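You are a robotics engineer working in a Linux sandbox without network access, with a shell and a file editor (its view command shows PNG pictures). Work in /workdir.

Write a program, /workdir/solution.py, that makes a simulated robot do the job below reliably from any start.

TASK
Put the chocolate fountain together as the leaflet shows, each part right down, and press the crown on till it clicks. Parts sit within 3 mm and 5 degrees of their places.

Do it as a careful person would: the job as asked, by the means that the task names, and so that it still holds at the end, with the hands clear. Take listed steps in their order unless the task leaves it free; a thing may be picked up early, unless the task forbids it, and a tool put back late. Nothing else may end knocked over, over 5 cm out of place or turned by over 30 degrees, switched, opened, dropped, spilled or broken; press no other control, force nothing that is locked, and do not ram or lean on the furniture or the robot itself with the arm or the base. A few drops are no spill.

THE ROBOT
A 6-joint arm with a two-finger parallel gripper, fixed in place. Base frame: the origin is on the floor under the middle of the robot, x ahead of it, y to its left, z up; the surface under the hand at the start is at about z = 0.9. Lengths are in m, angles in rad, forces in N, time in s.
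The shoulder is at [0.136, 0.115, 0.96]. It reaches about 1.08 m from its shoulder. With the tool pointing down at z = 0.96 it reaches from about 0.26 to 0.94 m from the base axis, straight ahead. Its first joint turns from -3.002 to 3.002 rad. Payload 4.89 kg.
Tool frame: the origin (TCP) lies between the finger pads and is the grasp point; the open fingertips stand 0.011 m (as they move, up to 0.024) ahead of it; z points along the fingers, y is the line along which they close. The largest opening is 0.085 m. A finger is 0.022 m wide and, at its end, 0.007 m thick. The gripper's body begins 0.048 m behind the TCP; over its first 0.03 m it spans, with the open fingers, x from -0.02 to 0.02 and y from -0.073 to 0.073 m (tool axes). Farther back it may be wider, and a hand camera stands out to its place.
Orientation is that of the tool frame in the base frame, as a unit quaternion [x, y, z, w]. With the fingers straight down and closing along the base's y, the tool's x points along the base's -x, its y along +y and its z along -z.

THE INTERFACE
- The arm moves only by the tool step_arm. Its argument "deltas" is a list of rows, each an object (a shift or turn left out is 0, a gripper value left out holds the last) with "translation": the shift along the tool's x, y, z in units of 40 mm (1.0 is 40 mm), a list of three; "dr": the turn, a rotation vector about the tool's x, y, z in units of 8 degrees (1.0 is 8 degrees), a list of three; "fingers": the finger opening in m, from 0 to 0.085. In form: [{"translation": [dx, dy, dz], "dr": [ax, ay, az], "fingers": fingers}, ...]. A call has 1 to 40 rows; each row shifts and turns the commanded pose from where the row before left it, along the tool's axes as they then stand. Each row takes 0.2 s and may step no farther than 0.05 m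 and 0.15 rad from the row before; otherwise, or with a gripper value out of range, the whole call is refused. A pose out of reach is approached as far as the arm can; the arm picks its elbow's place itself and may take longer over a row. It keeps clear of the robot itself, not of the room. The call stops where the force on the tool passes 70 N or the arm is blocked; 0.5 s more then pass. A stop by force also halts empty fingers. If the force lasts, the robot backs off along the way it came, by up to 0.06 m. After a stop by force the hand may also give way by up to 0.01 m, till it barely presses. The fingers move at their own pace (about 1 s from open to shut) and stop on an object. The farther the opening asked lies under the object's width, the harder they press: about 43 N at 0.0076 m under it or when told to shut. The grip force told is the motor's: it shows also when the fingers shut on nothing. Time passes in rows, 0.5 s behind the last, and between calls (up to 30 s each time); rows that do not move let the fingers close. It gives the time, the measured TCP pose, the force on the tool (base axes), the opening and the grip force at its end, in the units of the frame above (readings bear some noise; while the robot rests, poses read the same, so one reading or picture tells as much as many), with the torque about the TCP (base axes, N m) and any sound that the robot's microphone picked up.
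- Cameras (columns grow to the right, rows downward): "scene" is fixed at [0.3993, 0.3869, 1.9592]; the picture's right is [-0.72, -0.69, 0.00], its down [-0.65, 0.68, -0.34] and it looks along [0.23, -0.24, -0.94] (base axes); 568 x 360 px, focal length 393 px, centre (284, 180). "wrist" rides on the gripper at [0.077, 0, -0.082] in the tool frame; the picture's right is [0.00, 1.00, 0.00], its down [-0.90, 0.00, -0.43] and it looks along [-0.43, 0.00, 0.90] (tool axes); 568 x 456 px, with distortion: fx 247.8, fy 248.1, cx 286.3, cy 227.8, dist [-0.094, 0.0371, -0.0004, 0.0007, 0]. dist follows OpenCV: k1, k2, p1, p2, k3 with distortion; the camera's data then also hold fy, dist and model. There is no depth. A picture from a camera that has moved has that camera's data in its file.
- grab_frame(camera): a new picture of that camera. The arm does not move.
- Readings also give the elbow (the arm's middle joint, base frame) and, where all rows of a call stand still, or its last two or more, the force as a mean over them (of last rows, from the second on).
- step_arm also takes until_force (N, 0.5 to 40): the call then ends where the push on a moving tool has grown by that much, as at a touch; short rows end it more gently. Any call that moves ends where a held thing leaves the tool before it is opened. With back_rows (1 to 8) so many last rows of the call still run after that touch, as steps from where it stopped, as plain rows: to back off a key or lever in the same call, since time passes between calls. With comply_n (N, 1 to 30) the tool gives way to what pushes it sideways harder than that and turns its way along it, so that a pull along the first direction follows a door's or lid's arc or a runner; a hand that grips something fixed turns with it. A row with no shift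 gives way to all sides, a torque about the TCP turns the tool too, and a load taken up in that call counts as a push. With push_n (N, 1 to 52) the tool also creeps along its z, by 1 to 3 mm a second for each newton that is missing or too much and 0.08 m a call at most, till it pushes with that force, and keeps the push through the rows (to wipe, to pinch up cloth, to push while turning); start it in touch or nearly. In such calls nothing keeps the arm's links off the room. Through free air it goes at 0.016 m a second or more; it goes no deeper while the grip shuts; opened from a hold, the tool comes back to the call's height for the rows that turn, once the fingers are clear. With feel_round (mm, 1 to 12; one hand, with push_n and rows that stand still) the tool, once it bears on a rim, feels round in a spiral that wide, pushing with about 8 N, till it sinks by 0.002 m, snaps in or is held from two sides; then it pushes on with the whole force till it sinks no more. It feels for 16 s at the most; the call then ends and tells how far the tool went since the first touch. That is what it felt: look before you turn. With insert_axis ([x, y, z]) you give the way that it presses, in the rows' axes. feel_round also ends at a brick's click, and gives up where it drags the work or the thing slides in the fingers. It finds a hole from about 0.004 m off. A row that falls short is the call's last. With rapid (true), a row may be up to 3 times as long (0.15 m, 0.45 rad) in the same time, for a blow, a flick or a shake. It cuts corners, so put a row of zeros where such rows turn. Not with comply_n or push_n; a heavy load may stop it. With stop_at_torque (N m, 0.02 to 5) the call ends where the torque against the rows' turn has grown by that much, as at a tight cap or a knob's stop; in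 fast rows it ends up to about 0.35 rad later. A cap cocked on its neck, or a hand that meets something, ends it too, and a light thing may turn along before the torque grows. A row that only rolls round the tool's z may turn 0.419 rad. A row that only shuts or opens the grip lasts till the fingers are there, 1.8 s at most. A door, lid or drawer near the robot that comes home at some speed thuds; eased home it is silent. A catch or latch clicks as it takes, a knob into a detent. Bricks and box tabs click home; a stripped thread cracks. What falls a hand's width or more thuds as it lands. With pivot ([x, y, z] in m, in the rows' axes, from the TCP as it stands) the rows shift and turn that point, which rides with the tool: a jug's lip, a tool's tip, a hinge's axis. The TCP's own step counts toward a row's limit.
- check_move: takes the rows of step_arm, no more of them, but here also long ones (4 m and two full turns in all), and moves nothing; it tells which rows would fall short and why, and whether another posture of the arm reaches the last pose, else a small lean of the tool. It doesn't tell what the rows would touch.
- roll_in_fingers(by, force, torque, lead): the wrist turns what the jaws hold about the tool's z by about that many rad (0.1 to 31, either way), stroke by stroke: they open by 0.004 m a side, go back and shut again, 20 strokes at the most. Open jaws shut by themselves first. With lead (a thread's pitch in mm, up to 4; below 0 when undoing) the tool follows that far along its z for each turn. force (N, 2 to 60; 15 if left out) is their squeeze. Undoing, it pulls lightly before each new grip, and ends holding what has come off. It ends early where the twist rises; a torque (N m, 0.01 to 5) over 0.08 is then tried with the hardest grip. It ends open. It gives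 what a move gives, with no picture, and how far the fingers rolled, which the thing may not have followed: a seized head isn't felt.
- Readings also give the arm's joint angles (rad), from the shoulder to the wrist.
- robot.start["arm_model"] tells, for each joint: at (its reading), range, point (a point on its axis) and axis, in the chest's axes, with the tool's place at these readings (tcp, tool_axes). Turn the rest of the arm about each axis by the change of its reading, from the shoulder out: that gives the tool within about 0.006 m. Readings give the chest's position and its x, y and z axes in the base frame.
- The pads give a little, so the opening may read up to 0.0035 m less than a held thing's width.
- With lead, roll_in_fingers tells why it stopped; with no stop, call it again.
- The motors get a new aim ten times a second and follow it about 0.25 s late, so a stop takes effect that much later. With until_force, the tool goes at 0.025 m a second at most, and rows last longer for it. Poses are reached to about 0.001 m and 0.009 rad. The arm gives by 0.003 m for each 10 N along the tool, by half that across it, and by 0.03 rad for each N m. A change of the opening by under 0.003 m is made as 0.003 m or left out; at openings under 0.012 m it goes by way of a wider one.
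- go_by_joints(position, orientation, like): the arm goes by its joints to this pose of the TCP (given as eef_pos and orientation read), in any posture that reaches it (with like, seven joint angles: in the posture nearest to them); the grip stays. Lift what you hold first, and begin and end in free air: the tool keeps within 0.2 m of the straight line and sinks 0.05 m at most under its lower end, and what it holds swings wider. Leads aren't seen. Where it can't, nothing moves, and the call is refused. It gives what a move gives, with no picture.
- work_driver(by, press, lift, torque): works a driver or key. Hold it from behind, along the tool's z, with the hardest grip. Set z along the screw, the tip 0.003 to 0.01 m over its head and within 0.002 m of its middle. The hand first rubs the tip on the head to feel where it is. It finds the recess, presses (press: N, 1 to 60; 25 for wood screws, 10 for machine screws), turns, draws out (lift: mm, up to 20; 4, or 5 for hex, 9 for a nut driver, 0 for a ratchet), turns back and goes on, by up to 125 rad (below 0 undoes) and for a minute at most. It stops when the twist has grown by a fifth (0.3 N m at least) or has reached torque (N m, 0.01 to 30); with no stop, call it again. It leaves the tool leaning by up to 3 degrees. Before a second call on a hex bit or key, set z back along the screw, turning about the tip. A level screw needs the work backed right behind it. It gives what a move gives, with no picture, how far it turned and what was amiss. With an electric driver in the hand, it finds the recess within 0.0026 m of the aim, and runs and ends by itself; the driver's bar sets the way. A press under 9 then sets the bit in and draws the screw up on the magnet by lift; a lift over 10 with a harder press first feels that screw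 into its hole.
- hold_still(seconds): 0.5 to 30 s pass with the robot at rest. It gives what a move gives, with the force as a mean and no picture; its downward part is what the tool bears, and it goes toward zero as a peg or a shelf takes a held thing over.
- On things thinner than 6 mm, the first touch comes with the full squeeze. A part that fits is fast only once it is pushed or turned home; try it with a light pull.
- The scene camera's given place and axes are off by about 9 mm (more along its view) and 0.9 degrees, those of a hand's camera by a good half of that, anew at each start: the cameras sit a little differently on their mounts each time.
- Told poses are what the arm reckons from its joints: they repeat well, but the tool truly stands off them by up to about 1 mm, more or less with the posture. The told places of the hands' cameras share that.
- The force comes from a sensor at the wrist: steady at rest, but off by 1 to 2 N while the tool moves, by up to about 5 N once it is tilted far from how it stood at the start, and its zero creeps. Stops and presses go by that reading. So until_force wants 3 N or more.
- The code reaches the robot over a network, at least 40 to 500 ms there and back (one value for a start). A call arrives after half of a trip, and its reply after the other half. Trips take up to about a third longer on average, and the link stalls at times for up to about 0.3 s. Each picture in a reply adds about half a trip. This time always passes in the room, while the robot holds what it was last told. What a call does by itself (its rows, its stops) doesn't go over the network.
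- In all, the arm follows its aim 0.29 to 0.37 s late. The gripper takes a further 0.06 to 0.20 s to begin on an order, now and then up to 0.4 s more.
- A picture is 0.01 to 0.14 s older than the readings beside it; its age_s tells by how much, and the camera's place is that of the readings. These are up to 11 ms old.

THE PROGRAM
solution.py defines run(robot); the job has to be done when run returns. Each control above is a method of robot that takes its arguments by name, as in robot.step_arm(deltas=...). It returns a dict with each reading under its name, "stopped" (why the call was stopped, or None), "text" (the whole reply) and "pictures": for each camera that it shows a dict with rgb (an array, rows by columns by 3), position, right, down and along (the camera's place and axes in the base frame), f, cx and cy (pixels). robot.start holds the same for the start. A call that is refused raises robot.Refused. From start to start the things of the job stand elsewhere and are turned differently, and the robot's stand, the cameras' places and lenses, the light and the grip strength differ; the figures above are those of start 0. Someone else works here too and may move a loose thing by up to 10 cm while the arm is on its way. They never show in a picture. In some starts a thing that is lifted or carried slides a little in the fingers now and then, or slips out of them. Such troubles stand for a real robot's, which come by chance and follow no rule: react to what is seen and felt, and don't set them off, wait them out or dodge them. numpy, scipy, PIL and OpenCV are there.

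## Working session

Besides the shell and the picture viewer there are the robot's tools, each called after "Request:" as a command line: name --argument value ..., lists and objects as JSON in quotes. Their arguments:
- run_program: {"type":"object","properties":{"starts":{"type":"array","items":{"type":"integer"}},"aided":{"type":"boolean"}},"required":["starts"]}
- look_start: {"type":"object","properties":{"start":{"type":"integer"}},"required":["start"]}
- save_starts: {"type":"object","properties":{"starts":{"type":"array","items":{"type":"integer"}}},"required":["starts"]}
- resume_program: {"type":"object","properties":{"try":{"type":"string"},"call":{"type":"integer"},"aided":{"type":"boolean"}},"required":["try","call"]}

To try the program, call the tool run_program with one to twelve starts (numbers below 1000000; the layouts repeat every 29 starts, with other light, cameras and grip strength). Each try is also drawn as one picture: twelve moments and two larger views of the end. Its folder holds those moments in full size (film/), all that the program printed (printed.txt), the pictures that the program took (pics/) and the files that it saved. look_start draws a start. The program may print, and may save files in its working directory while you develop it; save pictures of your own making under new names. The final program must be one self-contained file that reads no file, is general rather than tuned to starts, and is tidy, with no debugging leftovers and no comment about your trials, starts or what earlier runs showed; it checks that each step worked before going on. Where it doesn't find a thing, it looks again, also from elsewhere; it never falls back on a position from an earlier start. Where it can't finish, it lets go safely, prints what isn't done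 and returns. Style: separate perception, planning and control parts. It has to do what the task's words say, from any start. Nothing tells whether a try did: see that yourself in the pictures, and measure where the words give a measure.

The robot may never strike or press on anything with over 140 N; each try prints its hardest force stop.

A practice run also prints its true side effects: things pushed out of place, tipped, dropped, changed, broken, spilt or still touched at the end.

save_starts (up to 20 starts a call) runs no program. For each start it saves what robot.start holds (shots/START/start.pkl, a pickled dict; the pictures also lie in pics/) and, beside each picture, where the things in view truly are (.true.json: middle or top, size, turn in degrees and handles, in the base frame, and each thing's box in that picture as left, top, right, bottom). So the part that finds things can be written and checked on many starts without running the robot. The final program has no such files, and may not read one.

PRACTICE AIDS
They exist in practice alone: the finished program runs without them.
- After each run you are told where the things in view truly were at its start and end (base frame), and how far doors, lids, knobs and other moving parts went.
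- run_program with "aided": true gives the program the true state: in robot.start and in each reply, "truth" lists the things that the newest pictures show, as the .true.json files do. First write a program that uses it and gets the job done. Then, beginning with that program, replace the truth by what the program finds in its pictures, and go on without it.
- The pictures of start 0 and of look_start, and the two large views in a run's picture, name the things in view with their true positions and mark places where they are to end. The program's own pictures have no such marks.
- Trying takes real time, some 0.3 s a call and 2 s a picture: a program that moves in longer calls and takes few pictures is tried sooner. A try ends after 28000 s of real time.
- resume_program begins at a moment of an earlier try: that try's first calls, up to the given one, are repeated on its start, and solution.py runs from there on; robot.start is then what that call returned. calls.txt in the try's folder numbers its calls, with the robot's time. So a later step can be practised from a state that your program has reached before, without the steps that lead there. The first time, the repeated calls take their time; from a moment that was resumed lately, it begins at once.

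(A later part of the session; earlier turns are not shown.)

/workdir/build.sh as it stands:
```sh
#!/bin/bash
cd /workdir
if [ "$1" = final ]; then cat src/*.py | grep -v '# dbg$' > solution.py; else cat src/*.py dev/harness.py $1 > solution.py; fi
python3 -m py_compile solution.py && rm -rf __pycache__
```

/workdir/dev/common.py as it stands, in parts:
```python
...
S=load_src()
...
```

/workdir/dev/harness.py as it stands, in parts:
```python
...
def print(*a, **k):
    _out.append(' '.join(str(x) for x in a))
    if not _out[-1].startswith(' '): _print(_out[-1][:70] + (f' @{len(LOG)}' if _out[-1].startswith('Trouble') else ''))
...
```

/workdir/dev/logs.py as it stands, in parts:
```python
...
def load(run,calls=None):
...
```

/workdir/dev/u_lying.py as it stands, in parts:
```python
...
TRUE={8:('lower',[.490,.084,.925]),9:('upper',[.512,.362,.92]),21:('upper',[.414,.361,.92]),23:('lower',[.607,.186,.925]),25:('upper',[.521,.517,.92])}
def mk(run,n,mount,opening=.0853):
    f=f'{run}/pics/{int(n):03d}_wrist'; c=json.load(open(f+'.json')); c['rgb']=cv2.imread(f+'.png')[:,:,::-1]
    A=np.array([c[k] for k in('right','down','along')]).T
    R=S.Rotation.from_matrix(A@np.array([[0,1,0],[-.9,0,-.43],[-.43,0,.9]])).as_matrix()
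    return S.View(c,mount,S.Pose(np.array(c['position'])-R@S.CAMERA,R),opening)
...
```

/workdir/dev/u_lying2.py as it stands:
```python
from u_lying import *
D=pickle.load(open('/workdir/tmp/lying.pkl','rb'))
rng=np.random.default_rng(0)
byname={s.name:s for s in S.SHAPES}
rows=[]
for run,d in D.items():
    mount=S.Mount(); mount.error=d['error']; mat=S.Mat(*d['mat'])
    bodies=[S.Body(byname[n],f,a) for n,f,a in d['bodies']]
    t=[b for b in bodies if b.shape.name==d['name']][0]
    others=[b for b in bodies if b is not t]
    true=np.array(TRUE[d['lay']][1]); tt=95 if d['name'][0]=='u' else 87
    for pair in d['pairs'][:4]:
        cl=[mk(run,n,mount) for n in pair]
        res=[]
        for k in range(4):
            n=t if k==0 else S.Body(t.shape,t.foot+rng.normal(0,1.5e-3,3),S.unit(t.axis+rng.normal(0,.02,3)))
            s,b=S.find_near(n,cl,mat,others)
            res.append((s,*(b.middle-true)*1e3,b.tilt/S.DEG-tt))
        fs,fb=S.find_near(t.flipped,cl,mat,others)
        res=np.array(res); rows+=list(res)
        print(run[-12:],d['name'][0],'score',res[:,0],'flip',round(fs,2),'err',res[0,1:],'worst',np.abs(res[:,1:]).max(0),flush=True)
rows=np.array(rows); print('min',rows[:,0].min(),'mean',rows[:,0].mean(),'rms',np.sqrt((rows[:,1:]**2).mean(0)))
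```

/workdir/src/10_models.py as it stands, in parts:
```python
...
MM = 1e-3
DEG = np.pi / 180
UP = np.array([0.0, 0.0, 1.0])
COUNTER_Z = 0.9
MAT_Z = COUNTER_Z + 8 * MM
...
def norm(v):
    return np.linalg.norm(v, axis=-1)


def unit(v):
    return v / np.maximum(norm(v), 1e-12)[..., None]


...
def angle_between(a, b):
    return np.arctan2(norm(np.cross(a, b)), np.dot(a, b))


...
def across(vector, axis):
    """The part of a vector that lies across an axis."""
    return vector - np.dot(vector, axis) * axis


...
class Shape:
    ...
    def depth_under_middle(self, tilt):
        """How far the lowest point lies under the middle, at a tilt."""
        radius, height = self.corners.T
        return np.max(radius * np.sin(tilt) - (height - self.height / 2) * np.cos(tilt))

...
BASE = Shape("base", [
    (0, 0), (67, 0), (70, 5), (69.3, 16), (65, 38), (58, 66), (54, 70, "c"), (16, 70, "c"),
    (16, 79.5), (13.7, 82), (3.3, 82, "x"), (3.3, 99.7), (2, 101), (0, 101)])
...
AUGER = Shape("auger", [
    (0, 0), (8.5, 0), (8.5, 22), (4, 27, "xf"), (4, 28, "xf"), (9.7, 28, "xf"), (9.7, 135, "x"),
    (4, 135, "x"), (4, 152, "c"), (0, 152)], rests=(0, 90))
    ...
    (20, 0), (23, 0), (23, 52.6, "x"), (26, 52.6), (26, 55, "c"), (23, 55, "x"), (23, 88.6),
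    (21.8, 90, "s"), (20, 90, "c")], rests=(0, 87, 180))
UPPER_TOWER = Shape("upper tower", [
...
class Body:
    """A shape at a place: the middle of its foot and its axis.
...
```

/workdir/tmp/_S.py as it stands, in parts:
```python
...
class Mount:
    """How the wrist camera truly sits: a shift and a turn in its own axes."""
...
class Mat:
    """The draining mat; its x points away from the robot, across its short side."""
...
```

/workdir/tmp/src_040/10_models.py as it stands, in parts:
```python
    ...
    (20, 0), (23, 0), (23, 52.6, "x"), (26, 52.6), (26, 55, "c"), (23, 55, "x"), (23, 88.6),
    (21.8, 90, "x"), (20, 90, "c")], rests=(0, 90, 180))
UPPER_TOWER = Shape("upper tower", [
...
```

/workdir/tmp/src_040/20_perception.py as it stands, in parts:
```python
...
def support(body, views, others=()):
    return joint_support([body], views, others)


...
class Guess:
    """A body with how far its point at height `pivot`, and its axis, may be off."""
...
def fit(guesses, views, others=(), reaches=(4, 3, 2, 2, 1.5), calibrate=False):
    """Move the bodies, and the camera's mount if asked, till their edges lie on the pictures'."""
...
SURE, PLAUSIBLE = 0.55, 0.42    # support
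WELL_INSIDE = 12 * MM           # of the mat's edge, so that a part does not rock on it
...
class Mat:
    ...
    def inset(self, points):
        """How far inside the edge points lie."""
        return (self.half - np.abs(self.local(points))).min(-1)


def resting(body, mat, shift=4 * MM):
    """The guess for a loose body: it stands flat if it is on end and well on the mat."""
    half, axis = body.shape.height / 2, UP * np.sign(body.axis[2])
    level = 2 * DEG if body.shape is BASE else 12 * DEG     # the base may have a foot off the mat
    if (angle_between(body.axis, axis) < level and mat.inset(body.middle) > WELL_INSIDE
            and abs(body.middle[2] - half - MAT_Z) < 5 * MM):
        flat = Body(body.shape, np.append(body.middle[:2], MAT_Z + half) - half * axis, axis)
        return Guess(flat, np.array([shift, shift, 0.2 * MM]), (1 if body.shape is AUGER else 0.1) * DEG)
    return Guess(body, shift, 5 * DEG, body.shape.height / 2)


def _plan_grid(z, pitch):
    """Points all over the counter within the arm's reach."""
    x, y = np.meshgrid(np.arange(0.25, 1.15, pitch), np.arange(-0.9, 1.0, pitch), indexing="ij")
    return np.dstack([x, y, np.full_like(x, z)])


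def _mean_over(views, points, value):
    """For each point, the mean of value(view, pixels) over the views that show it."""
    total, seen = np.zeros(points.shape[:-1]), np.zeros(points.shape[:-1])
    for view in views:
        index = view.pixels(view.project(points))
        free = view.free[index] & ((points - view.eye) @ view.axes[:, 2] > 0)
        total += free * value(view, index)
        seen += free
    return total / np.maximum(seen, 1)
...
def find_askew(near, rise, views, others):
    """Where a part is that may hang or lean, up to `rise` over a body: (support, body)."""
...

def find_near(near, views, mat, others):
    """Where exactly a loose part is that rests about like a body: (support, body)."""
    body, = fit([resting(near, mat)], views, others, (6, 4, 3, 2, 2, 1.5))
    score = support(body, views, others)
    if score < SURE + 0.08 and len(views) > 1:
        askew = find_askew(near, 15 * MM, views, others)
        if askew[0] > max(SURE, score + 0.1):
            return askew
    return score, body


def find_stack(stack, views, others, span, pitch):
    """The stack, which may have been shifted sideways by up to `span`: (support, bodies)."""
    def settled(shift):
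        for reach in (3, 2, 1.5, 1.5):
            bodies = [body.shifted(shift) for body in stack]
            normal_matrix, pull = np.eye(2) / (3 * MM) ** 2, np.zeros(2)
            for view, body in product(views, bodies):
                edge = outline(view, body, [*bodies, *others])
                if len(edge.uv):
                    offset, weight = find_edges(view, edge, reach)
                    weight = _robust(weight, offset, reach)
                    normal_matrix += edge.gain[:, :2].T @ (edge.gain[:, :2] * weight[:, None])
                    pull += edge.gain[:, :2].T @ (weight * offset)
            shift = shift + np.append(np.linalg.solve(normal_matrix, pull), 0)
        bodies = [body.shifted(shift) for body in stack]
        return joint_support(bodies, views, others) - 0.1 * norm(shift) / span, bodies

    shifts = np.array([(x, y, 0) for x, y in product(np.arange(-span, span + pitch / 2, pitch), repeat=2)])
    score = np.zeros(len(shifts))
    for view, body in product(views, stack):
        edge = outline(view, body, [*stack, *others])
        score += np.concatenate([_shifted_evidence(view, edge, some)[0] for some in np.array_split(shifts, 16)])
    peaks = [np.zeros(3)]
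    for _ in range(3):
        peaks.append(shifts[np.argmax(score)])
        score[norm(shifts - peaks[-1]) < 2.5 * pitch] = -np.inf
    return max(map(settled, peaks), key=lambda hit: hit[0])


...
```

```bash
cd /workdir; python3 - <<'EOF'
p='src/10_models.py'; s=open(p).read()
s=s.replace('''(21.8, 90, "s"), (20, 90, "c")]''','''(21.8, 90, "x"), (20, 90, "c")]''')
open(p,'w').write(s)
p='src/20_perception.py'; s=open(p).read()
old=s[s.index('def resting('):s.index('def _plan_grid')]
new='''def resting(body, mat, shift=4 * MM):
    """The guess for a loose body: it stands flat if it is on end and well on the mat."""
    half, axis = body.shape.height / 2, UP * np.sign(body.axis[2])
    level = 2 * DEG if body.shape is BASE else 12 * DEG     # the base may have a foot off the mat
    if (angle_between(body.axis, axis) < level and mat.inset(body.middle) > WELL_INSIDE
            and abs(body.middle[2] - half - MAT_Z) < 5 * MM):
        flat = Body(body.shape, np.append(body.middle[:2], MAT_Z + half) - half * axis, axis)
        return Guess(flat, np.array([shift, shift, 0.2 * MM]), (1 if body.shape is AUGER else 0.1) * DEG)
    return Guess(body, shift, 5 * DEG, body.shape.height / 2)


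def lying_flat(body, mat, shift=4 * MM):
    """The guess that a body lies on its side, wholly on the mat or wholly off it, or None."""
    shape = body.shape
    tilt = min(shape.rests, key=lambda rest: abs(rest - body.tilt))
    on_mat = mat.inset(np.array([body.foot, body.top])) > 0
    if not body.lies or abs(tilt - body.tilt) > 6 * DEG or on_mat[0] != on_mat[1]:
        return None
    middle = np.append(body.middle[:2], (MAT_Z if on_mat[0] else COUNTER_Z) + shape.depth_under_middle(tilt))
    axis = np.sin(tilt) * unit(across(body.axis, UP)) + np.cos(tilt) * UP
    return Guess(Body(shape, middle - axis * shape.height / 2, axis), np.array([shift, shift, 0.05 * MM]),
                 np.array([5, 5, 0.1]) * DEG, shape.height / 2)


'''
s=s.replace(old,new)
old=s[s.index('def find_near('):s.index('def find_stack(')]
new='''def find_near(near, views, mat, others):
    """Where exactly a loose part is that rests about like a body: (support, body)."""
    guesses = filter(None, (lying_flat(near, mat), resting(near, mat)))
    bodies = [fit([guess], views, others, (6, 4, 3, 2, 2, 1.5))[0] for guess in guesses]
    print('CAND', [(round(support(body, views, others), 2), body.middle[2] * 1e3) for body in bodies])  # dbg
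    score, body = max(((support(body, views, others), body) for body in bodies), key=lambda hit: hit[0])
    if score < SURE + 0.08 and len(views) > 1:
        askew = find_askew(near, 15 * MM, views, others)
        if askew[0] > max(SURE, score + 0.1):
            return askew
    return score, body


'''
s=s.replace(old,new)
open(p,'w').write(s)
EOF
cd dev; python3 u_lying2.py
```

```text
/012_start21 u score [0.58 0.58 0.58 0.55] flip 0.29 err [-0.88 -0.65  0.55  0.02] worst [0.88 0.7  1.88 0.58]
/012_start23 l score [0.62 0.62 0.61 0.6 ] flip 0.31 err [ 1.53  1.64 -4.93 -0.17] worst [1.74 1.69 5.35 0.61]
s/012_start8 l score [0.63 0.63 0.62 0.62] flip 0.32 err [ 0.4   0.85 -3.93 -1.16] worst [0.95 0.95 4.45 1.46]
s/012_start9 u score [0.61 0.57 0.57 0.61] flip 0.17 err [ 0.89 -0.9   0.55  0.  ] worst [1.1  1.39 2.22 0.47]
s/013_start9 u score [0.6  0.58 0.58 0.61] flip 0.25 err [ 0.87 -0.8   0.55  0.  ] worst [1.21 0.84 2.25 0.8 ]
/014_start25 u score [0.58 0.57 0.58 0.54] flip 0.26 err [-0.35 -0.83  0.55  0.  ] worst [0.61 0.85 3.22 2.3 ]
s/021_start9 u score [0.61 0.61 0.61 0.61] flip 0.24 err [ 0.43 -0.82  0.55  0.  ] worst [0.44 0.84 0.55 0.  ]
/025_start66 l score [0.67 0.67 0.69 0.66] flip 0.36 err [-0.46  0.05  0.56  0.01] worst [0.65 0.86 3.84 1.75]
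027_start124 l score [0.65 0.61 0.6  0.61] flip 0.33 err [ 0.79  0.35 -3.3  -1.44] worst [0.79 0.35 3.66 1.63]
027_start154 u score [0.61 0.61 0.59 0.56] flip 0.23 err [-0.49 -0.4   0.55  0.01] worst [0.62 0.88 1.03 0.64]
027_start166 u score [0.62 0.55 0.62 0.59] flip 0.27 err [-1.5  -0.63  0.55  0.01] worst [1.52 1.63 0.55 0.02]
027_start168 l score [0.7  0.7  0.71 0.7 ] flip 0.36 err [-0.08  0.99 -2.97 -1.76] worst [0.09 1.04 3.11 2.01]
/029_start66 l score [0.67 0.67 0.67 0.67] flip 0.36 err [-0.35  0.14  0.56  0.01] worst [0.35 0.14 0.56 0.01]
031_start228 u score [0.65 0.59 0.56 0.59] flip 0.2 err [-1.59  0.95  0.54  0.02] worst [2.05 1.77 2.01 1.28]
031_start240 l score [0.65 0.66 0.62 0.65] flip 0.33 err [ 2.14  0.17 -4.92 -0.11] worst [2.38 0.21 5.58 0.51]
031_start240 l score [0.65 0.65 0.63 0.6 ] flip 0.33 err [ 2.15  0.18 -4.9  -0.08] worst [2.41 0.34 9.69 0.63]
031_start241 u score [0.62 0.61 0.61 0.62] flip 0.28 err [ 0.33 -1.4   0.54  0.02] worst [0.53 1.4  2.02 0.88]
040_start253 u score [0.56 0.54 0.57 0.52] flip 0.26 err [ 0.12 -1.1   0.55 -0.  ] worst [0.51 1.36 2.59 0.44]
040_start253 u score [0.47 0.57 0.44 0.46] flip 0.25 err [-0.57 -1.4   0.55  0.  ] worst [0.57 2.03 4.06 0.04]
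040_start255 l score [0.63 0.63 0.63 0.63] flip 0.33 err [ 1.56  1.57 -6.46  0.48] worst [1.62 1.57 6.47 0.49]
min 0.4449979801600034 mean 0.608690934320278 rms [1.1  0.92 3.08 0.71]
```

```bash
cd /workdir/dev; cat > u_lying3.py <<'EOF'
from u_lying import *
D=pickle.load(open('/workdir/tmp/lying.pkl','rb'))
rng=np.random.default_rng(0)
byname={s.name:s for s in S.SHAPES}
R=[(6,4,3,2,2,1.5),(4,3,2,2,1.5,1.5),(3,2,2,1.5,1.5),(6,4,3,3,2,2,2,1.5,1.5)]
allr=[]
for run,d in D.items():
    mount=S.Mount(); mount.error=d['error']; mat=S.Mat(*d['mat'])
    bodies=[S.Body(byname[n],f,a) for n,f,a in d['bodies']]
    t=[b for b in bodies if b.shape.name==d['name']][0]
    others=[b for b in bodies if b is not t]
    true=np.array(TRUE[d['lay']][1])
    for pair in d['pairs'][:4]:
        cl=[mk(run,n,mount) for n in pair]
        res=[]
        for k in range(6):
            n=t if k==0 else S.Body(t.shape,t.foot+rng.normal(0,1.5e-3,3),S.unit(t.axis+rng.normal(0,.015,3)))
            g=S.lying_flat(n,mat)
            row=[]
            for gg,r in [(S.resting(n,mat),R[0])]+[(g,r) for r in R]:
                if gg is None: row.append((np.nan,np.nan)); continue
                b,=S.fit([gg],cl,others,r); row.append((S.support(b,cl,others),S.norm(b.middle-true)*1e3))
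            res.append(row)
        res=np.array(res); allr.append(res)
        print(run[-12:],d['name'][0],'none',np.isnan(res[:,1,0]).sum(),'mean',np.nanmean(res[...,0],0),'min',np.nanmin(res[...,0],0),'err',np.nanmax(res[...,1],0),flush=True)
a=np.concatenate(allr); print(np.nanmean(a,0),np.nanmin(a,0))
EOF
python3 u_lying3.py
```

```text
/012_start21 u none 0 mean [0.52 0.55 0.54 0.54 0.55] min [0.39 0.38 0.34 0.32 0.4 ] err [6.98 2.71 2.95 3.14 2.58]
/012_start23 l none 6 mean [0.61  nan  nan  nan  nan] min [0.58  nan  nan  nan  nan] err [6.08  nan  nan  nan  nan]
s/012_start8 l none 0 mean [0.62 0.54 0.54 0.51 0.54] min [0.62 0.43 0.41 0.27 0.44] err [4.56 1.02 1.34 3.36 1.03]
s/012_start9 u none 0 mean [0.56 0.55 0.53 0.51 0.55] min [0.49 0.32 0.31 0.34 0.33] err [4.02 4.6  4.43 3.83 5.06]
s/013_start9 u none 0 mean [0.52 0.56 0.52 0.51 0.57] min [0.4  0.4  0.32 0.32 0.39] err [4.4  4.66 4.37 4.16 4.85]
/014_start25 u none 0 mean [0.49 0.54 0.54 0.54 0.52] min [0.36 0.35 0.36 0.35 0.32] err [5.43 3.6  3.19 3.14 4.42]
s/021_start9 u none 0 mean [0.56 0.59 0.59 0.59 0.59] min [0.54 0.51 0.51 0.5  0.52] err [2.78 1.88 1.9  1.97 1.8 ]
/025_start66 l none 0 mean [0.64 0.63 0.59 0.58 0.63] min [0.59 0.42 0.4  0.39 0.39] err [2.49 4.95 5.43 4.79 5.79]
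027_start124 l none 0 mean [0.61 0.55 0.55 0.51 0.55] min [0.51 0.41 0.41 0.41 0.42] err [4.37 1.95 2.24 2.58 1.85]
027_start154 u none 0 mean [0.54 0.6  0.6  0.59 0.61] min [0.49 0.58 0.57 0.56 0.59] err [4.47 1.14 1.15 1.2  1.01]
027_start166 u none 0 mean [0.58 0.61 0.61 0.6  0.61] min [0.54 0.54 0.53 0.51 0.54] err [3.12 2.25 2.22 2.17 2.23]
027_start168 l none 3 mean [0.71 0.62 0.56 0.53 0.68] min [0.7  0.6  0.55 0.52 0.67] err [3.38 0.85 0.72 0.94 1.09]
/029_start66 l none 0 mean [0.66 0.67 0.67 0.57 0.67] min [0.65 0.67 0.67 0.33 0.67] err [2.89 0.68 0.71 2.6  0.68]
031_start228 u none 0 mean [0.51 0.59 0.53 0.52 0.59] min [0.28 0.3  0.3  0.29 0.3 ] err [7.95 6.75 6.82 6.86 6.75]
031_start240 l none 0 mean [0.62 0.55 0.5  0.48 0.56] min [0.56 0.51 0.37 0.36 0.51] err [5.37 2.16 2.37 2.58 2.12]
031_start240 l none 0 mean [0.62 0.54 0.52 0.52 0.55] min [0.55 0.5  0.49 0.48 0.49] err [7.81 1.86 2.15 2.24 1.69]
031_start241 u none 0 mean [0.61 0.61 0.59 0.56 0.61] min [0.61 0.6  0.49 0.43 0.61] err [2.09 1.56 1.68 1.86 1.57]
040_start253 u none 0 mean [0.43 0.47 0.42 0.39 0.47] min [0.32 0.3  0.29 0.29 0.3 ] err [6.9  4.61 4.65 4.64 4.66]
040_start253 u none 0 mean [0.47 0.52 0.44 0.42 0.53] min [0.41 0.47 0.3  0.3  0.44] err [7.71 1.61 4.74 4.7  1.94]
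040_start255 l none 0 mean [0.61 0.54 0.52 0.5  0.54] min [0.52 0.48 0.46 0.42 0.48] err [7.29 1.28 1.53 1.83 1.17]
[[0.57 3.59]
 [0.57 1.46]
 [0.55 1.58]
 [0.53 1.68]
 [0.57 1.47]] [[0.28 0.7 ]
 [0.3  0.56]
 [0.29 0.66]
 [0.27 0.65]
 [0.3  0.67]]/workdir/dev/u_lying3.py:25: RuntimeWarning: Mean of empty slice
  print(run[-12:],d['name'][0],'none',np.isnan(res[:,1,0]).sum(),'mean',np.nanmean(res[...,0],0),'min',np.nanmin(res[...,0],0),'err',np.nanmax(res[...,1],0),flush=True)
/workdir/dev/u_lying3.py:25: RuntimeWarning: All-NaN slice encountered
  print(run[-12:],d['name'][0],'none',np.isnan(res[:,1,0]).sum(),'mean',np.nanmean(res[...,0],0),'min',np.nanmin(res[...,0],0),'err',np.nanmax(res[...,1],0),flush=True)
```

```bash
cd /workdir; python3 - <<'EOF'
p='src/20_perception.py'; s=open(p).read()
old=s[s.index('def lying_flat('):s.index('def _plan_grid')]
new='''def lying_flat(body, mat):
    """Guesses at and round a body's place that it lies on its side, on the mat or the counter."""
    shape, half = body.shape, body.shape.height / 2
    tilt = min(shape.rests, key=lambda rest: abs(rest - body.tilt))
    if not body.lies or abs(tilt - body.tilt) > 6 * DEG:
        return []
    along = unit(across(body.axis, UP))
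    axis = np.sin(tilt) * along + np.cos(tilt) * UP
    floors = {MAT_Z if mat.inset(end) > 0 else COUNTER_Z for end in (body.foot, body.top)}
    feet = [np.append(body.middle[:2], floor + shape.depth_under_middle(tilt)) - half * axis
            + (a * along + b * np.cross(along, UP)) * MM for floor, a, b in product(floors, (-3, 0, 3), (-3, 0, 3))]
    return [Guess(Body(shape, foot, axis), np.array([4, 4, 0.05]) * MM, np.array([5, 5, 0.1]) * DEG, half)
            for foot in feet]


'''
s=s.replace(old,new)
old=s[s.index('def find_near('):s.index('def find_stack(')]
new='''def find_near(near, views, mat, others):
    """Where exactly a loose part is that rests about like a body: (support, body).

    Pictures tell the height of a lying part poorly, so it is taken to lie flat if they allow.
    """
    def best(guesses):
        bodies = [fit([guess], views, others, (6, 4, 3, 2, 2, 1.5))[0] for guess in guesses]
        return max(((support(body, views, others), body) for body in bodies),
                   key=lambda hit: hit[0], default=(0.0, None))

    score, body = best([resting(near, mat)])
    flat = best(lying_flat(near, mat))
    if flat[0] > max(PLAUSIBLE, score - 0.12):
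        return flat
    if score < SURE + 0.08 and len(views) > 1:
        askew = find_askew(near, 15 * MM, views, others)
        if askew[0] > max(SURE, score + 0.1):
            return askew
    return score, body


'''
s=s.replace(old,new)
open(p,'w').write(s)
EOF
cd dev; sed -i 's/for k in range(4)/for k in range(6)/' u_lying2.py; time python3 u_lying2.py
```

```text
/012_start21 u score [0.58 0.59 0.58 0.58 0.58 0.58] flip 0.29 err [-0.88 -0.65  0.55  0.02] worst [0.93 0.66 0.55 0.02]
/012_start23 l score [0.6 0.6 0.6 0.6 0.6 0.6] flip 0.31 err [-0.27  0.63  0.56  0.01] worst [0.28 0.64 0.56 0.01]
s/012_start8 l score [0.6 0.6 0.6 0.6 0.6 0.6] flip 0.32 err [-0.84  0.15  0.56  0.01] worst [0.85 0.15 0.56 0.01]
s/012_start9 u score [0.61 0.61 0.61 0.61 0.61 0.61] flip 0.17 err [ 0.74 -0.98  0.55 -0.  ] worst [0.89 1.03 0.55 0.  ]
s/013_start9 u score [0.61 0.61 0.61 0.6  0.6  0.61] flip 0.25 err [ 0.77 -0.85  0.55 -0.  ] worst [0.98 1.18 0.55 0.01]
/014_start25 u score [0.58 0.58 0.59 0.58 0.58 0.58] flip 0.26 err [-0.27 -0.78  0.55  0.01] worst [0.37 0.87 0.55 0.01]
s/021_start9 u score [0.61 0.61 0.61 0.61 0.61 0.61] flip 0.24 err [ 0.46 -0.84  0.55  0.  ] worst [0.52 0.93 0.55 0.01]
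/025_start66 l score [0.67 0.67 0.67 0.67 0.67 0.67] flip 0.36 err [-0.46  0.05  0.56  0.01] worst [0.47 0.06 0.56 0.01]
027_start124 l score [0.6 0.6 0.6 0.6 0.6 0.6] flip 0.33 err [-0.42 -0.1   0.57  0.02] worst [0.42 0.16 0.57 0.02]
027_start154 u score [0.61 0.61 0.61 0.61 0.61 0.6 ] flip 0.23 err [-0.49 -0.4   0.55  0.01] worst [0.51 0.5  0.55 0.01]
027_start166 u score [0.62 0.62 0.63 0.63 0.63 0.62] flip 0.27 err [-1.41 -0.64  0.55  0.  ] worst [1.51 0.69 0.55 0.01]
027_start168 l score [0.68 0.68 0.68 0.68 0.68 0.68] flip 0.36 err [-0.95  0.1   0.56  0.01] worst [0.95 0.36 0.56 0.01]
/029_start66 l score [0.67 0.67 0.67 0.67 0.67 0.67] flip 0.36 err [-0.35  0.16  0.56  0.01] worst [0.35 0.16 0.56 0.01]
031_start228 u score [0.65 0.65 0.65 0.64 0.65 0.64] flip 0.2 err [-1.59  0.95  0.54  0.02] worst [1.62 1.18 0.55 0.02]
031_start240 l score [0.58 0.58 0.58 0.58 0.58 0.58] flip 0.33 err [ 0.43 -0.73  0.57  0.02] worst [0.44 0.73 0.57 0.02]
031_start240 l score [0.58 0.58 0.58 0.58 0.58 0.58] flip 0.33 err [ 0.43 -0.55  0.57  0.02] worst [0.44 0.71 0.57 0.02]
031_start241 u score [0.62 0.62 0.61 0.62 0.61 0.61] flip 0.28 err [ 0.33 -1.4   0.54  0.02] worst [0.4  1.41 0.54 0.02]
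040_start253 u score [0.56 0.56 0.56 0.56 0.56 0.49] flip 0.26 err [ 0.23 -1.04  0.55  0.  ] worst [0.23 1.78 0.55 0.01]
040_start253 u score [0.56 0.56 0.56 0.57 0.57 0.57] flip 0.25 err [ 0.11 -0.91  0.56  0.01] worst [0.11 0.96 0.56 0.01]
040_start255 l score [0.62 0.62 0.62 0.62 0.62 0.62] flip 0.33 err [-0.51  0.41  0.57  0.02] worst [0.51 0.42 0.57 0.02]
min 0.4944909983180188 mean 0.609660801952377 rms [0.71 0.73 0.56 0.01]
real	0m53.567s
user	0m53.634s
sys	0m0.095s
```

```bash
cd /workdir/dev; (timeout 560 python3 dry.py 600 625 > ../tmp/dry_a.txt 2>&1 &) ; timeout 560 python3 dry.py 625 650 > ../tmp/dry_b.txt 2>&1; sleep 5; tail -4 ../tmp/dry_a.txt ../tmp/dry_b.txt; cd ..; ./build.sh final; awk 'length>120' solution.py | wc -l; grep -n "dbg\|truth\|debug" solution.py; wc -l solution.py; md5sum solution.py
```

```text
0
2071 solution.py
fcbff2127c09d68a65fea6f13126f7d3  solution.pytail: option used in invalid context -- 4
```

```bash
cd /workdir; sleep 20; tail -n 4 tmp/dry_a.txt; tail -n 4 tmp/dry_b.txt; pgrep -f dry.py
```

```text
621 OK  221 6s slips 1  [] []
622 OK  223 6s slips 1  [] []
623 OK  242 6s slips 2  [] []
624 OK  235 7s slips 1  [] []
646 OK  182 4s slips 0  [] []
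647 OK  178 5s slips 0  [] []
648 OK  258 12s slips 2  [] []
649 OK  196 4s slips 1  [] []
```

```bash
cd /workdir; cat tmp/dry_a.txt tmp/dry_b.txt | awk '{print $2}' | sort | uniq -c; ./build.sh; md5sum solution.py
```

```text
     50 OK
606e226376ff4da8c9756c5d1d74c4bc  solution.py
```

Request:
run_program --starts '[269,270,282,284,286,267,268,271,272,273,274,275]'

```text
start 269: the program ran to its end; ended at 636 s after 282 calls; force stops 0; side effects: none; picture: runs/042_start269/film.png
truly, at the start (base frame, m): fountain base middle [0.758, 0.276, 0.958], turned -99.0 degrees; fountain basin middle [0.744, 0.605, 0.925], turned -173.0 degrees; auger middle [0.785, 0.07, 0.984], turned -90.0 degrees; lower tower middle [0.49, 0.084, 0.925], turned -98.0 degrees; upper tower middle [0.83, 0.436, 0.957], turned -3.0 degrees; large tier middle [0.785, -0.065, 0.925], turned -90.0 degrees; medium tier middle [0.611, -0.049, 0.924], turned 47.0 degrees; small tier middle [0.572, 0.335, 0.922], turned -121.0 degrees; fountain crown middle [0.606, 0.618, 0.917], turned 9.0 degrees
truly, at the end (base frame, m): fountain base middle [0.758, 0.276, 0.958], turned -99.0 degrees; fountain basin middle [0.758, 0.276, 0.995], turned 154.0 degrees; upper tower middle [0.758, 0.275, 1.106], turned -18.0 degrees; large tier middle [0.759, 0.275, 1.031], turned -75.0 degrees; medium tier middle [0.758, 0.275, 1.076], turned -13.0 degrees; small tier middle [0.758, 0.275, 1.117], turned -151.0 degrees; fountain crown middle [0.758, 0.275, 1.156], turned -19.0 degrees
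truly, parts that move: salad spinner lid turns from 0 (shut) to 100 (open) degrees: -0 at the start, -0 to -0 on the way, -0 at the end; spinner basket turns from 0 (shut) to 360 (open) degrees: 0 at the start, 0 to 0 on the way, 0 at the end; salad spinner crank turns from 0 (shut) to 360 (open) degrees: 0 at the start, 0 to 0 on the way, 0 at the end
Trouble: the large tier has been moved. @113
The fountain is put together and its crown has clicked.

start 270: the program ran to its end; ended at 703 s after 327 calls; force stops 0; side effects: none; picture: runs/042_start270/film.png
truly, at the start (base frame, m): fountain base middle [0.669, 0.086, 0.958], turned -101.0 degrees; fountain basin middle [0.81, 0.39, 0.925], turned -90.0 degrees; auger middle [0.835, -0.03, 0.984], turned -90.0 degrees; lower tower middle [0.894, 0.143, 0.953], turned -140.0 degrees; upper tower middle [0.512, 0.362, 0.92], turned 84.0 degrees; large tier middle [0.828, -0.119, 0.925], turned -180.0 degrees; medium tier middle [0.674, -0.123, 0.924], turned 84.0 degrees; small tier middle [0.665, 0.26, 0.922], turned -90.0 degrees; fountain crown middle [0.607, 0.462, 0.919], turned 90.0 degrees
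truly, at the end (base frame, m): fountain base middle [0.669, 0.086, 0.958], turned -101.0 degrees; fountain basin middle [0.668, 0.086, 0.995], turned -105.0 degrees; upper tower middle [0.67, 0.086, 1.106], turned -74.0 degrees; large tier middle [0.669, 0.088, 1.031], turned -165.0 degrees; medium tier middle [0.67, 0.086, 1.076], turned 98.0 degrees; small tier middle [0.669, 0.087, 1.117], turned -109.0 degrees; fountain crown middle [0.67, 0.086, 1.156], turned -16.0 degrees
truly, parts that move: salad spinner lid turns from 0 (shut) to 100 (open) degrees: -0 at the start, -0 to -0 on the way, -0 at the end; spinner basket turns from 0 (shut) to 360 (open) degrees: 0 at the start, 0 to 0 on the way, 0 at the end; salad spinner crank turns from 0 (shut) to 360 (open) degrees: 0 at the start, 0 to 0 on the way, 0 at the end
[call 223 heard: thud]
Trouble: stopped in row 10: the held thing left the tool; the commande @223
gone: crown
again: crown
The fountain is put together and its crown has clicked.

start 282: the program ran to its end; ended at 512 s after 210 calls; force stops 0; side effects: none; picture: runs/042_start282/film.png
truly, at the start (base frame, m): fountain base middle [0.726, 0.23, 0.958], turned 130.0 degrees; fountain basin middle [0.703, 0.53, 0.925], turned 109.0 degrees; auger middle [0.735, 0.02, 0.984], turned -90.0 degrees; lower tower middle [0.53, 0.238, 0.953], turned -65.0 degrees; upper tower middle [0.414, 0.361, 0.92], turned -100.0 degrees; large tier middle [0.735, -0.115, 0.925], turned -90.0 degrees; medium tier middle [0.549, -0.128, 0.924], turned 140.0 degrees; small tier middle [0.536, 0.123, 0.922], turned -18.0 degrees; fountain crown middle [0.516, 0.557, 0.917], turned 72.0 degrees; blue draining board middle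 [0.665, 0.17, 0.912], turned -90.0 degrees
truly, at the end (base frame, m): fountain base middle [0.726, 0.23, 0.958], turned 130.0 degrees; fountain basin middle [0.726, 0.23, 0.995], turned 91.0 degrees; auger middle [0.725, 0.227, 1.066], turned -72.0 degrees; lower tower middle [0.726, 0.231, 1.026], turned -95.0 degrees; upper tower middle [0.414, 0.361, 0.92], turned -100.0 degrees; large tier middle [0.725, 0.227, 1.06], turned -33.0 degrees; medium tier middle [0.549, -0.128, 0.924], turned 140.0 degrees; small tier middle [0.536, 0.123, 0.922], turned -18.0 degrees; fountain crown middle [0.516, 0.557, 0.917], turned 73.0 degrees; blue draining board middle [0.665, 0.17, 0.912], turned -90.0 degrees
truly, parts that move: salad spinner lid turns from 0 (shut) to 100 (open) degrees: -0 at the start, -0 to -0 on the way, -0 at the end; spinner basket turns from 0 (shut) to 360 (open) degrees: 0 at the start, 0 to 0 on the way, 0 at the end; salad spinner crank turns from 0 (shut) to 360 (open) degrees: 0 at the start, 0 to 0 on the way, 0 at the end; citrus press ram slides from 0 (shut) to 45 (open) mm: 0 at the start, 0 to 0 on the way, 0 at the end
[call 119 heard: thud]
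again: large tier
Trouble: the large tier slipped out. @123
Trouble: there is no room to put the large tier down. @196
Trouble: there is no room to put the large tier down. @199
Trouble: there is no room to put the large tier down. @202
Giving up: there is no room to put the large tier down.
Giving up: there is no room to put the large tier down.
Not done: set on the large tier, set on the upper tower, set on the me

start 284: the program ran to its end; ended at 739 s after 373 calls; force stops 0; side effects: none; picture: runs/042_start284/film.png
truly, at the start (base frame, m): fountain base middle [0.77, 0.22, 0.958], turned -90.0 degrees; fountain basin middle [0.871, 0.522, 0.925], turned -76.0 degrees; auger middle [0.885, 0.07, 0.984], turned -90.0 degrees; lower tower middle [0.607, 0.186, 0.925], turned 92.0 degrees; upper tower middle [0.82, 0.334, 0.957], turned 113.0 degrees; large tier middle [0.885, -0.065, 0.925], turned -90.0 degrees; medium tier middle [0.678, 0.02, 0.924], turned 43.0 degrees; small tier middle [0.671, 0.429, 0.922], turned 66.0 degrees; fountain crown middle [0.672, 0.576, 0.919], turned 91.0 degrees; blue draining board middle [0.815, 0.22, 0.912], turned -90.0 degrees
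truly, at the end (base frame, m): fountain base middle [0.77, 0.22, 0.958], turned -90.0 degrees; fountain basin middle [0.77, 0.22, 0.995], turned -106.0 degrees; upper tower middle [0.771, 0.219, 1.106], turned 92.0 degrees; large tier middle [0.771, 0.22, 1.031], turned -75.0 degrees; medium tier middle [0.771, 0.22, 1.076], turned 43.0 degrees; small tier middle [0.771, 0.22, 1.117], turned 50.0 degrees; fountain crown middle [0.771, 0.219, 1.156], turned 105.0 degrees; blue draining board middle [0.815, 0.22, 0.912], turned -90.0 degrees
truly, parts that move: salad spinner lid turns from 0 (shut) to 100 (open) degrees: -0 at the start, -0 to -0 on the way, -0 at the end; spinner basket turns from 0 (shut) to 360 (open) degrees: 0 at the start, 0 to 0 on the way, 0 at the end; salad spinner crank turns from 0 (shut) to 360 (open) degrees: 0 at the start, 0 to 0 on the way, 0 at the end
Trouble: stopped in row 5: the held thing left the tool; the commanded @62
Trouble: the large tier has been moved. @144
Trouble: stopped in row 4: the held thing left the tool; the commanded @174
[call 309 heard: thud]
Trouble: stopped in row 13: the held thing left the tool; the commande @309
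The fountain is put together and its crown has clicked.

start 286: the program ran to its end; ended at 690 s after 321 calls; force stops 0; side effects: none; picture: runs/042_start286/film.png
truly, at the start (base frame, m): fountain base middle [0.772, 0.258, 0.958], turned 167.0 degrees; fountain basin middle [0.805, 0.575, 0.925], turned -2.0 degrees; auger middle [0.835, 0.12, 0.984], turned -90.0 degrees; lower tower middle [0.614, 0.23, 0.953], turned 81.0 degrees; upper tower middle [0.521, 0.517, 0.92], turned 91.0 degrees; large tier middle [0.832, 0.008, 0.925], turned 98.0 degrees; medium tier middle [0.626, 0.002, 0.924], turned -23.0 degrees; small tier middle [0.845, 0.425, 0.922], turned -85.0 degrees; fountain crown middle [0.607, 0.652, 0.916], turned 13.0 degrees
truly, at the end (base frame, m): fountain base middle [0.772, 0.258, 0.958], turned 167.0 degrees; fountain basin middle [0.772, 0.258, 0.995], turned -33.0 degrees; upper tower middle [0.773, 0.258, 1.106], turned -61.0 degrees; large tier middle [0.773, 0.258, 1.031], turned 112.0 degrees; medium tier middle [0.773, 0.258, 1.076], turned -83.0 degrees; small tier middle [0.773, 0.258, 1.117], turned -86.0 degrees; fountain crown middle [0.773, 0.258, 1.156], turned -44.0 degrees
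truly, parts that move: salad spinner lid turns from 0 (shut) to 100 (open) degrees: -0 at the start, -0 to -0 on the way, -0 at the end; salad spinner crank turns from 0 (shut) to 360 (open) degrees: 0 at the start, 0 to 0 on the way, 0 at the end; spinner basket turns from 0 (shut) to 360 (open) degrees: 0 at the start, 0 to 0 on the way, 0 at the end
Trouble: stopped in row 5: the held thing left the tool; the commanded @26
Trouble: stopped in row 5: the held thing left the tool; the commanded @57
The fountain is put together and its crown has clicked.

start 267: the program ran to its end; ended at 656 s after 284 calls; force stops 0; side effects: none; picture: runs/042_start267/film.png
truly, at the start (base frame, m): fountain base middle [0.847, 0.219, 0.958], turned -15.0 degrees; fountain basin middle [0.851, 0.476, 0.925], turned 14.0 degrees; auger middle [0.885, 0.02, 0.984], turned -90.0 degrees; lower tower middle [0.794, 0.001, 0.953], turned 12.0 degrees; upper tower middle [0.672, 0.42, 0.957], turned -144.0 degrees; large tier middle [0.885, -0.115, 0.925], turned -90.0 degrees; medium tier middle [0.735, -0.138, 0.924], turned 171.0 degrees; small tier middle [0.674, 0.308, 0.922], turned -115.0 degrees; fountain crown middle [0.68, 0.532, 0.919], turned 165.0 degrees
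truly, at the end (base frame, m): fountain base middle [0.847, 0.219, 0.958], turned -15.0 degrees; fountain basin middle [0.847, 0.218, 0.995], turned -6.0 degrees; lower tower middle [0.847, 0.217, 1.026], turned 11.0 degrees; upper tower middle [0.847, 0.217, 1.106], turned 171.0 degrees; large tier middle [0.847, 0.218, 1.031], turned -76.0 degrees; medium tier middle [0.847, 0.217, 1.076], turned -174.0 degrees; small tier middle [0.847, 0.217, 1.117], turned -145.0 degrees; fountain crown middle [0.847, 0.217, 1.156], turned 105.0 degrees
truly, parts that move: salad spinner lid turns from 0 (shut) to 100 (open) degrees: -0 at the start, -0 to -0 on the way, -0 at the end; spinner basket turns from 0 (shut) to 360 (open) degrees: 0 at the start, 0 to 0 on the way, 0 at the end; salad spinner crank turns from 0 (shut) to 360 (open) degrees: 0 at the start, 0 to 0 on the way, 0 at the end
Trouble: the basin has been moved. @22
The fountain is put together and its crown has clicked.

start 268: the program ran to its end; ended at 485 s after 252 calls; force stops 0; side effects: none; picture: runs/042_start268/film.png
truly, at the start (base frame, m): fountain base middle [0.677, 0.33, 0.958], turned -110.0 degrees; fountain basin middle [0.802, 0.629, 0.925], turned -91.0 degrees; auger middle [0.821, 0.209, 0.984], turned -91.0 degrees; lower tower middle [0.752, 0.489, 0.953], turned -168.0 degrees; upper tower middle [0.647, 0.601, 0.957], turned -91.0 degrees; large tier middle [0.819, 0.074, 0.925], turned -91.0 degrees; medium tier middle [0.651, 0.135, 0.924], turned -86.0 degrees; small tier middle [0.655, 0.501, 0.922], turned -91.0 degrees; fountain crown middle [0.611, 0.698, 0.919], turned -156.0 degrees
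truly, at the end (base frame, m): fountain base middle [0.677, 0.33, 0.958], turned -110.0 degrees; fountain basin middle [0.676, 0.329, 0.995], turned -106.0 degrees; auger middle [0.677, 0.33, 1.066], turned -75.0 degrees; upper tower middle [0.676, 0.329, 1.106], turned -106.0 degrees; large tier middle [0.676, 0.329, 1.031], turned -61.0 degrees; medium tier middle [0.676, 0.33, 1.076], turned -86.0 degrees; small tier middle [0.676, 0.329, 1.117], turned -106.0 degrees; fountain crown middle [0.676, 0.329, 1.156], turned 173.0 degrees
truly, parts that move: salad spinner lid turns from 0 (shut) to 100 (open) degrees: -0 at the start, -0 to -0 on the way, -0 at the end; spinner basket turns from 0 (shut) to 360 (open) degrees: 0 at the start, 0 to 0 on the way, 0 at the end; salad spinner crank turns from 0 (shut) to 360 (open) degrees: 0 at the start, 0 to 0 on the way, 0 at the end
The fountain is put together and its crown has clicked.

start 271: the program ran to its end; ended at 868 s after 453 calls; force stops 0; side effects: none; picture: runs/042_start271/film.png
truly, at the start (base frame, m): fountain base middle [0.73, 0.16, 0.958], turned 167.0 degrees; fountain basin middle [0.86, 0.44, 0.925], turned -90.0 degrees; auger middle [0.885, 0.02, 0.984], turned -90.0 degrees; lower tower middle [0.889, 0.267, 0.953], turned 109.0 degrees; upper tower middle [0.727, 0.393, 0.957], turned 16.0 degrees; large tier middle [0.83, -0.101, 0.925], turned -33.0 degrees; medium tier middle [0.648, -0.101, 0.923], turned -2.0 degrees; small tier middle [0.715, 0.31, 0.922], turned -90.0 degrees; fountain crown middle [0.728, 0.515, 0.919], turned 175.0 degrees
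truly, at the end (base frame, m): fountain base middle [0.73, 0.16, 0.958], turned 167.0 degrees; fountain basin middle [0.73, 0.16, 0.995], turned -90.0 degrees; auger middle [0.73, 0.161, 1.066], turned -73.0 degrees; upper tower middle [0.73, 0.159, 1.106], turned 84.0 degrees; large tier middle [0.73, 0.16, 1.031], turned -15.0 degrees; medium tier middle [0.73, 0.159, 1.076], turned -19.0 degrees; small tier middle [0.73, 0.159, 1.117], turned -104.0 degrees; fountain crown middle [0.73, 0.159, 1.156], turned 143.0 degrees
truly, parts that move: salad spinner lid turns from 0 (shut) to 100 (open) degrees: -0 at the start, -0 to -0 on the way, -0 at the end; spinner basket turns from 0 (shut) to 360 (open) degrees: 0 at the start, 0 to 0 on the way, 0 at the end; salad spinner crank turns from 0 (shut) to 360 (open) degrees: 0 at the start, 0 to 0 on the way, 0 at the end
[call 56 heard: thud]
Trouble: stopped in row 8: the held thing left the tool; the commanded @56
[call 140 heard: thud]
Trouble: stopped in row 5: the held thing left the tool; the commanded @140
again: upper tower
again: upper tower
again: upper tower
again: upper tower
again: upper tower
again: upper tower
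Trouble: the upper tower does not go down. @275
[call 279 heard: thud]
Trouble: stopped in row 16: the held thing left the tool; the commande @279
The fountain is put together and its crown has clicked.

start 272: the program ran to its end; ended at 528 s after 260 calls; force stops 0; side effects: none; picture: runs/042_start272/film.png
truly, at the start (base frame, m): fountain base middle [0.834, 0.234, 0.958], turned -73.0 degrees; fountain basin middle [0.86, 0.54, 0.925], turned -90.0 degrees; auger middle [0.885, 0.12, 0.984], turned -90.0 degrees; lower tower middle [0.687, 0.127, 0.953], turned -180.0 degrees; upper tower middle [0.705, 0.51, 0.957], turned -90.0 degrees; large tier middle [0.799, -0.102, 0.925], turned -4.0 degrees; medium tier middle [0.649, 0.004, 0.923], turned 165.0 degrees; small tier middle [0.695, 0.412, 0.922], turned 26.0 degrees; fountain crown middle [0.68, 0.615, 0.919], turned -54.0 degrees
truly, at the end (base frame, m): fountain base middle [0.834, 0.234, 0.958], turned -73.0 degrees; fountain basin middle [0.834, 0.234, 0.995], turned -105.0 degrees; lower tower middle [0.835, 0.234, 1.026], turned 165.0 degrees; upper tower middle [0.835, 0.233, 1.106], turned -135.0 degrees; large tier middle [0.835, 0.234, 1.031], turned 26.0 degrees; medium tier middle [0.835, 0.233, 1.076], turned 102.0 degrees; small tier middle [0.835, 0.233, 1.117], turned -4.0 degrees; fountain crown middle [0.835, 0.233, 1.156], turned -85.0 degrees
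truly, parts that move: salad spinner lid turns from 0 (shut) to 100 (open) degrees: -0 at the start, -0 to -0 on the way, -0 at the end; salad spinner crank turns from 0 (shut) to 360 (open) degrees: 0 at the start, 0 to 0 on the way, 0 at the end; spinner basket turns from 0 (shut) to 360 (open) degrees: 0 at the start, 0 to 0 on the way, 0 at the end
The fountain is put together and its crown has clicked.

start 273: the program ran to its end; ended at 571 s after 298 calls; force stops 0; side effects: none; picture: runs/042_start273/film.png
truly, at the start (base frame, m): fountain base middle [0.604, 0.155, 0.955], turned -80.0 degrees; fountain basin middle [0.81, 0.44, 0.925], turned -90.0 degrees; auger middle [0.835, 0.02, 0.984], turned -90.0 degrees; lower tower middle [0.623, -0.003, 0.953], turned -39.0 degrees; upper tower middle [0.611, 0.41, 0.957], turned 104.0 degrees; large tier middle [0.835, -0.115, 0.925], turned -90.0 degrees; medium tier middle [0.643, -0.164, 0.924], turned -90.0 degrees; small tier middle [0.871, 0.139, 0.922], turned -71.0 degrees; fountain crown middle [0.675, 0.497, 0.919], turned 114.0 degrees
truly, at the end (base frame, m): fountain base middle [0.665, 0.155, 0.958], turned -81.0 degrees; fountain basin middle [0.665, 0.155, 0.995], turned -105.0 degrees; upper tower middle [0.664, 0.155, 1.106], turned 89.0 degrees; large tier middle [0.664, 0.155, 1.031], turned -75.0 degrees; medium tier middle [0.665, 0.155, 1.076], turned -121.0 degrees; small tier middle [0.665, 0.155, 1.117], turned -71.0 degrees; fountain crown middle [0.664, 0.155, 1.156], turned 84.0 degrees
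truly, parts that move: salad spinner lid turns from 0 (shut) to 100 (open) degrees: -0 at the start, -0 to -0 on the way, -0 at the end; spinner basket turns from 0 (shut) to 360 (open) degrees: 0 at the start, 0 to 0 on the way, 0 at the end; salad spinner crank turns from 0 (shut) to 360 (open) degrees: 0 at the start, 0 to 0 on the way, 0 at the end
Trouble: the large tier has been moved. @126
The fountain is put together and its crown has clicked.

start 274: the program ran to its end; ended at 532 s after 254 calls; force stops 0; side effects: none; picture: runs/042_start274/film.png
truly, at the start (base frame, m): fountain base middle [0.698, 0.114, 0.958], turned 168.0 degrees; fountain basin middle [0.865, 0.484, 0.925], turned -90.0 degrees; auger middle [0.86, 0.01, 0.984], turned -90.0 degrees; lower tower middle [0.869, 0.086, 0.953], turned 35.0 degrees; upper tower middle [0.73, 0.28, 0.957], turned 156.0 degrees; large tier middle [0.864, -0.135, 0.925], turned 11.0 degrees; medium tier middle [0.691, -0.209, 0.924], turned 158.0 degrees; small tier middle [0.904, 0.274, 0.922], turned 106.0 degrees; fountain crown middle [0.687, 0.562, 0.916], turned 133.0 degrees
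truly, at the end (base frame, m): fountain base middle [0.698, 0.114, 0.958], turned 168.0 degrees; fountain basin middle [0.698, 0.114, 0.995], turned -121.0 degrees; upper tower middle [0.697, 0.114, 1.106], turned 140.0 degrees; large tier middle [0.697, 0.114, 1.031], turned 27.0 degrees; medium tier middle [0.697, 0.114, 1.076], turned -171.0 degrees; small tier middle [0.697, 0.114, 1.117], turned 106.0 degrees; fountain crown middle [0.697, 0.114, 1.156], turned 101.0 degrees
truly, parts that move: salad spinner lid turns from 0 (shut) to 100 (open) degrees: -0 at the start, -0 to -0 on the way, -0 at the end; spinner basket turns from 0 (shut) to 360 (open) degrees: 0 at the start, 0 to 0 on the way, 0 at the end; salad spinner crank turns from 0 (shut) to 360 (open) degrees: 0 at the start, 0 to 0 on the way, 0 at the end
The fountain is put together and its crown has clicked.

start 275: the program ran to its end; ended at 474 s after 258 calls; force stops 0; side effects: none; picture: runs/042_start275/film.png
truly, at the start (base frame, m): fountain base middle [0.719, 0.058, 0.958], turned -107.0 degrees; fountain basin middle [0.86, 0.39, 0.925], turned -90.0 degrees; auger middle [0.885, -0.03, 0.984], turned -90.0 degrees; lower tower middle [0.893, 0.108, 0.953], turned -171.0 degrees; upper tower middle [0.663, 0.376, 0.957], turned -80.0 degrees; large tier middle [0.874, -0.195, 0.925], turned 78.0 degrees; medium tier middle [0.676, -0.146, 0.924], turned 157.0 degrees; small tier middle [0.675, 0.293, 0.922], turned -176.0 degrees; fountain crown middle [0.705, 0.45, 0.919], turned 90.0 degrees; blue draining board middle [0.815, 0.12, 0.912], turned -90.0 degrees
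truly, at the end (base frame, m): fountain base middle [0.719, 0.058, 0.958], turned -107.0 degrees; fountain basin middle [0.719, 0.058, 0.995], turned -105.0 degrees; upper tower middle [0.719, 0.058, 1.106], turned -98.0 degrees; large tier middle [0.719, 0.059, 1.031], turned 93.0 degrees; medium tier middle [0.719, 0.058, 1.076], turned 172.0 degrees; small tier middle [0.719, 0.058, 1.117], turned 171.0 degrees; fountain crown middle [0.719, 0.058, 1.156], turned 60.0 degrees; blue draining board middle [0.815, 0.12, 0.912], turned -90.0 degrees
truly, parts that move: salad spinner lid turns from 0 (shut) to 100 (open) degrees: -0 at the start, -0 to -0 on the way, -0 at the end; spinner basket turns from 0 (shut) to 360 (open) degrees: 0 at the start, 0 to 0 on the way, 0 at the end; salad spinner crank turns from 0 (shut) to 360 (open) degrees: 0 at the start, 0 to 0 on the way, 0 at the end
The fountain is put together and its crown has clicked.
```

```bash
cd /workdir/runs/042_start282; awk '/ large tier$/{f=1} f' dbg.txt | cut -c1-170 | head -70
```

```text
 large tier
     seen large tier 0.77
  flipped 0.77 0.42
  refit large tier 0.77 [ 0.45 -0.58  0.01] 0.0 
  grip lean -50 z [ 0.38  0.66 -0.64] True
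  flipped 0.8 0.34
  refit large tier 0.8 [ 0.28 -0.48 -0.16] 0.0 
  at grip [0.57 0.06 0.59] [-1.1 -4.  -1.2]
  closed 52.8 [-0.8  -3.61 -0.94]
  held [-0.55  0.41  0.25] 0.5 0.79 0.78  open 52.8  #14 @112
  place cost 0.09 z [ 0.    0.76 -0.64]
  held [-2.29  0.18 -1.49] 0.4 0.27 0.67 SLID open 52.8  #15 @115
  stack 0.62 [-1.5   3.89] 
  place cost 0.07 z [-0.2   0.74 -0.64]
  held [-1.41  0.05  0.56] 0.8 0.62 0.71  open 52.8  #16 @117
  stack 0.65 [-0.15 -0.49] 
  lower 156 lag [ 0.84 -0.34] err [ 1.1  -0.42  0.16] [ 0.2 -3.1 -1.9]
 [call 119 stopped: stopped in row 1: the held thing left the tool; the commanded pose is ]
[call 119 heard: thud]
  lower 41 lag [-0.26  0.08] err [ 0.37 -0.42 97.04] [ 0.4 -3.  -1.7]
  held [-1.08 -0.11  7.18] 2.3 0.01 0.15 SLID open 25.6  #17 @120
  stack -0.08 [8.45 8.75] 
again: large tier
  place cost 0.08 z [-0.21  0.75 -0.62]
Trouble: the large tier slipped out.
  stack 0.53 [ 1.81 -3.11] 
  seating 0.51 [ 4.78 12.13 36.37] 34.2  #18 @130
     seen medium tier 0.8
     seen small tier 0.74
     seen crown 0.68
     seen upper tower 0.5
 search ['large tier']
     detect large tier True 0.15
     detect large tier False 0.15
     seen medium tier 0.78
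     seen small tier 0.73
     seen crown 0.75
     seen upper tower 0.43
 search ['large tier']
     detect large tier True 0.3
     detect large tier False 0.3
     seen medium tier 0.8
     seen small tier 0.73
     seen crown 0.81
     seen upper tower 0.5
 search ['large tier']
     detect large tier True 0.25
     detect large tier False 0.29
  stack 0.58 [0.02 0.15] 
  seating 0.51 [ 5.97 11.9  36.9 ] 32.5  #19 @184
 large tier
     seen upper tower 0.57
     seen large tier 0.51
  flipped 0.71 0.33
  refit large tier 0.71 [-2.73 -2.77 -4.72] 49.5 
  grip lean -35 z [ 0.09  0.24 -0.97] False
  flipped 0.72 0.29
  refit large tier 0.72 [-0.06 -0.71 -0.47] 44.7 
  at grip [ 0.06 -0.31 -0.33] [-0.3 -1.5 -0.3]
  closed 52.4 [ 0.15 -0.94 -0.63]
  held [ 0.54 -0.01  0.19] 0.7 0.67 0.71  open 51.9  #20 @196
Trouble: there is no room to put the large tier down.
  held [0.17 0.09 0.46] 0.4 0.65 0.7  open 51.9  #21 @199
Trouble: there is no room to put the large tier down.
  held [0.1  0.08 0.54] 0.3 0.66 0.7  open 51.9  #22 @202
Trouble: there is no room to put the large tier down.
Giving up: there is no room to put the large tier down.
  held [0.18 0.09 0.48] 0.5 0.65 0.71  open 51.9  #23 @205
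Giving up: there is no room to put the large tier down.
Not done: set on the large tier, set on the upper tower, set on the medium tier, set on the small tier, set on the crown, press the crown on.
```

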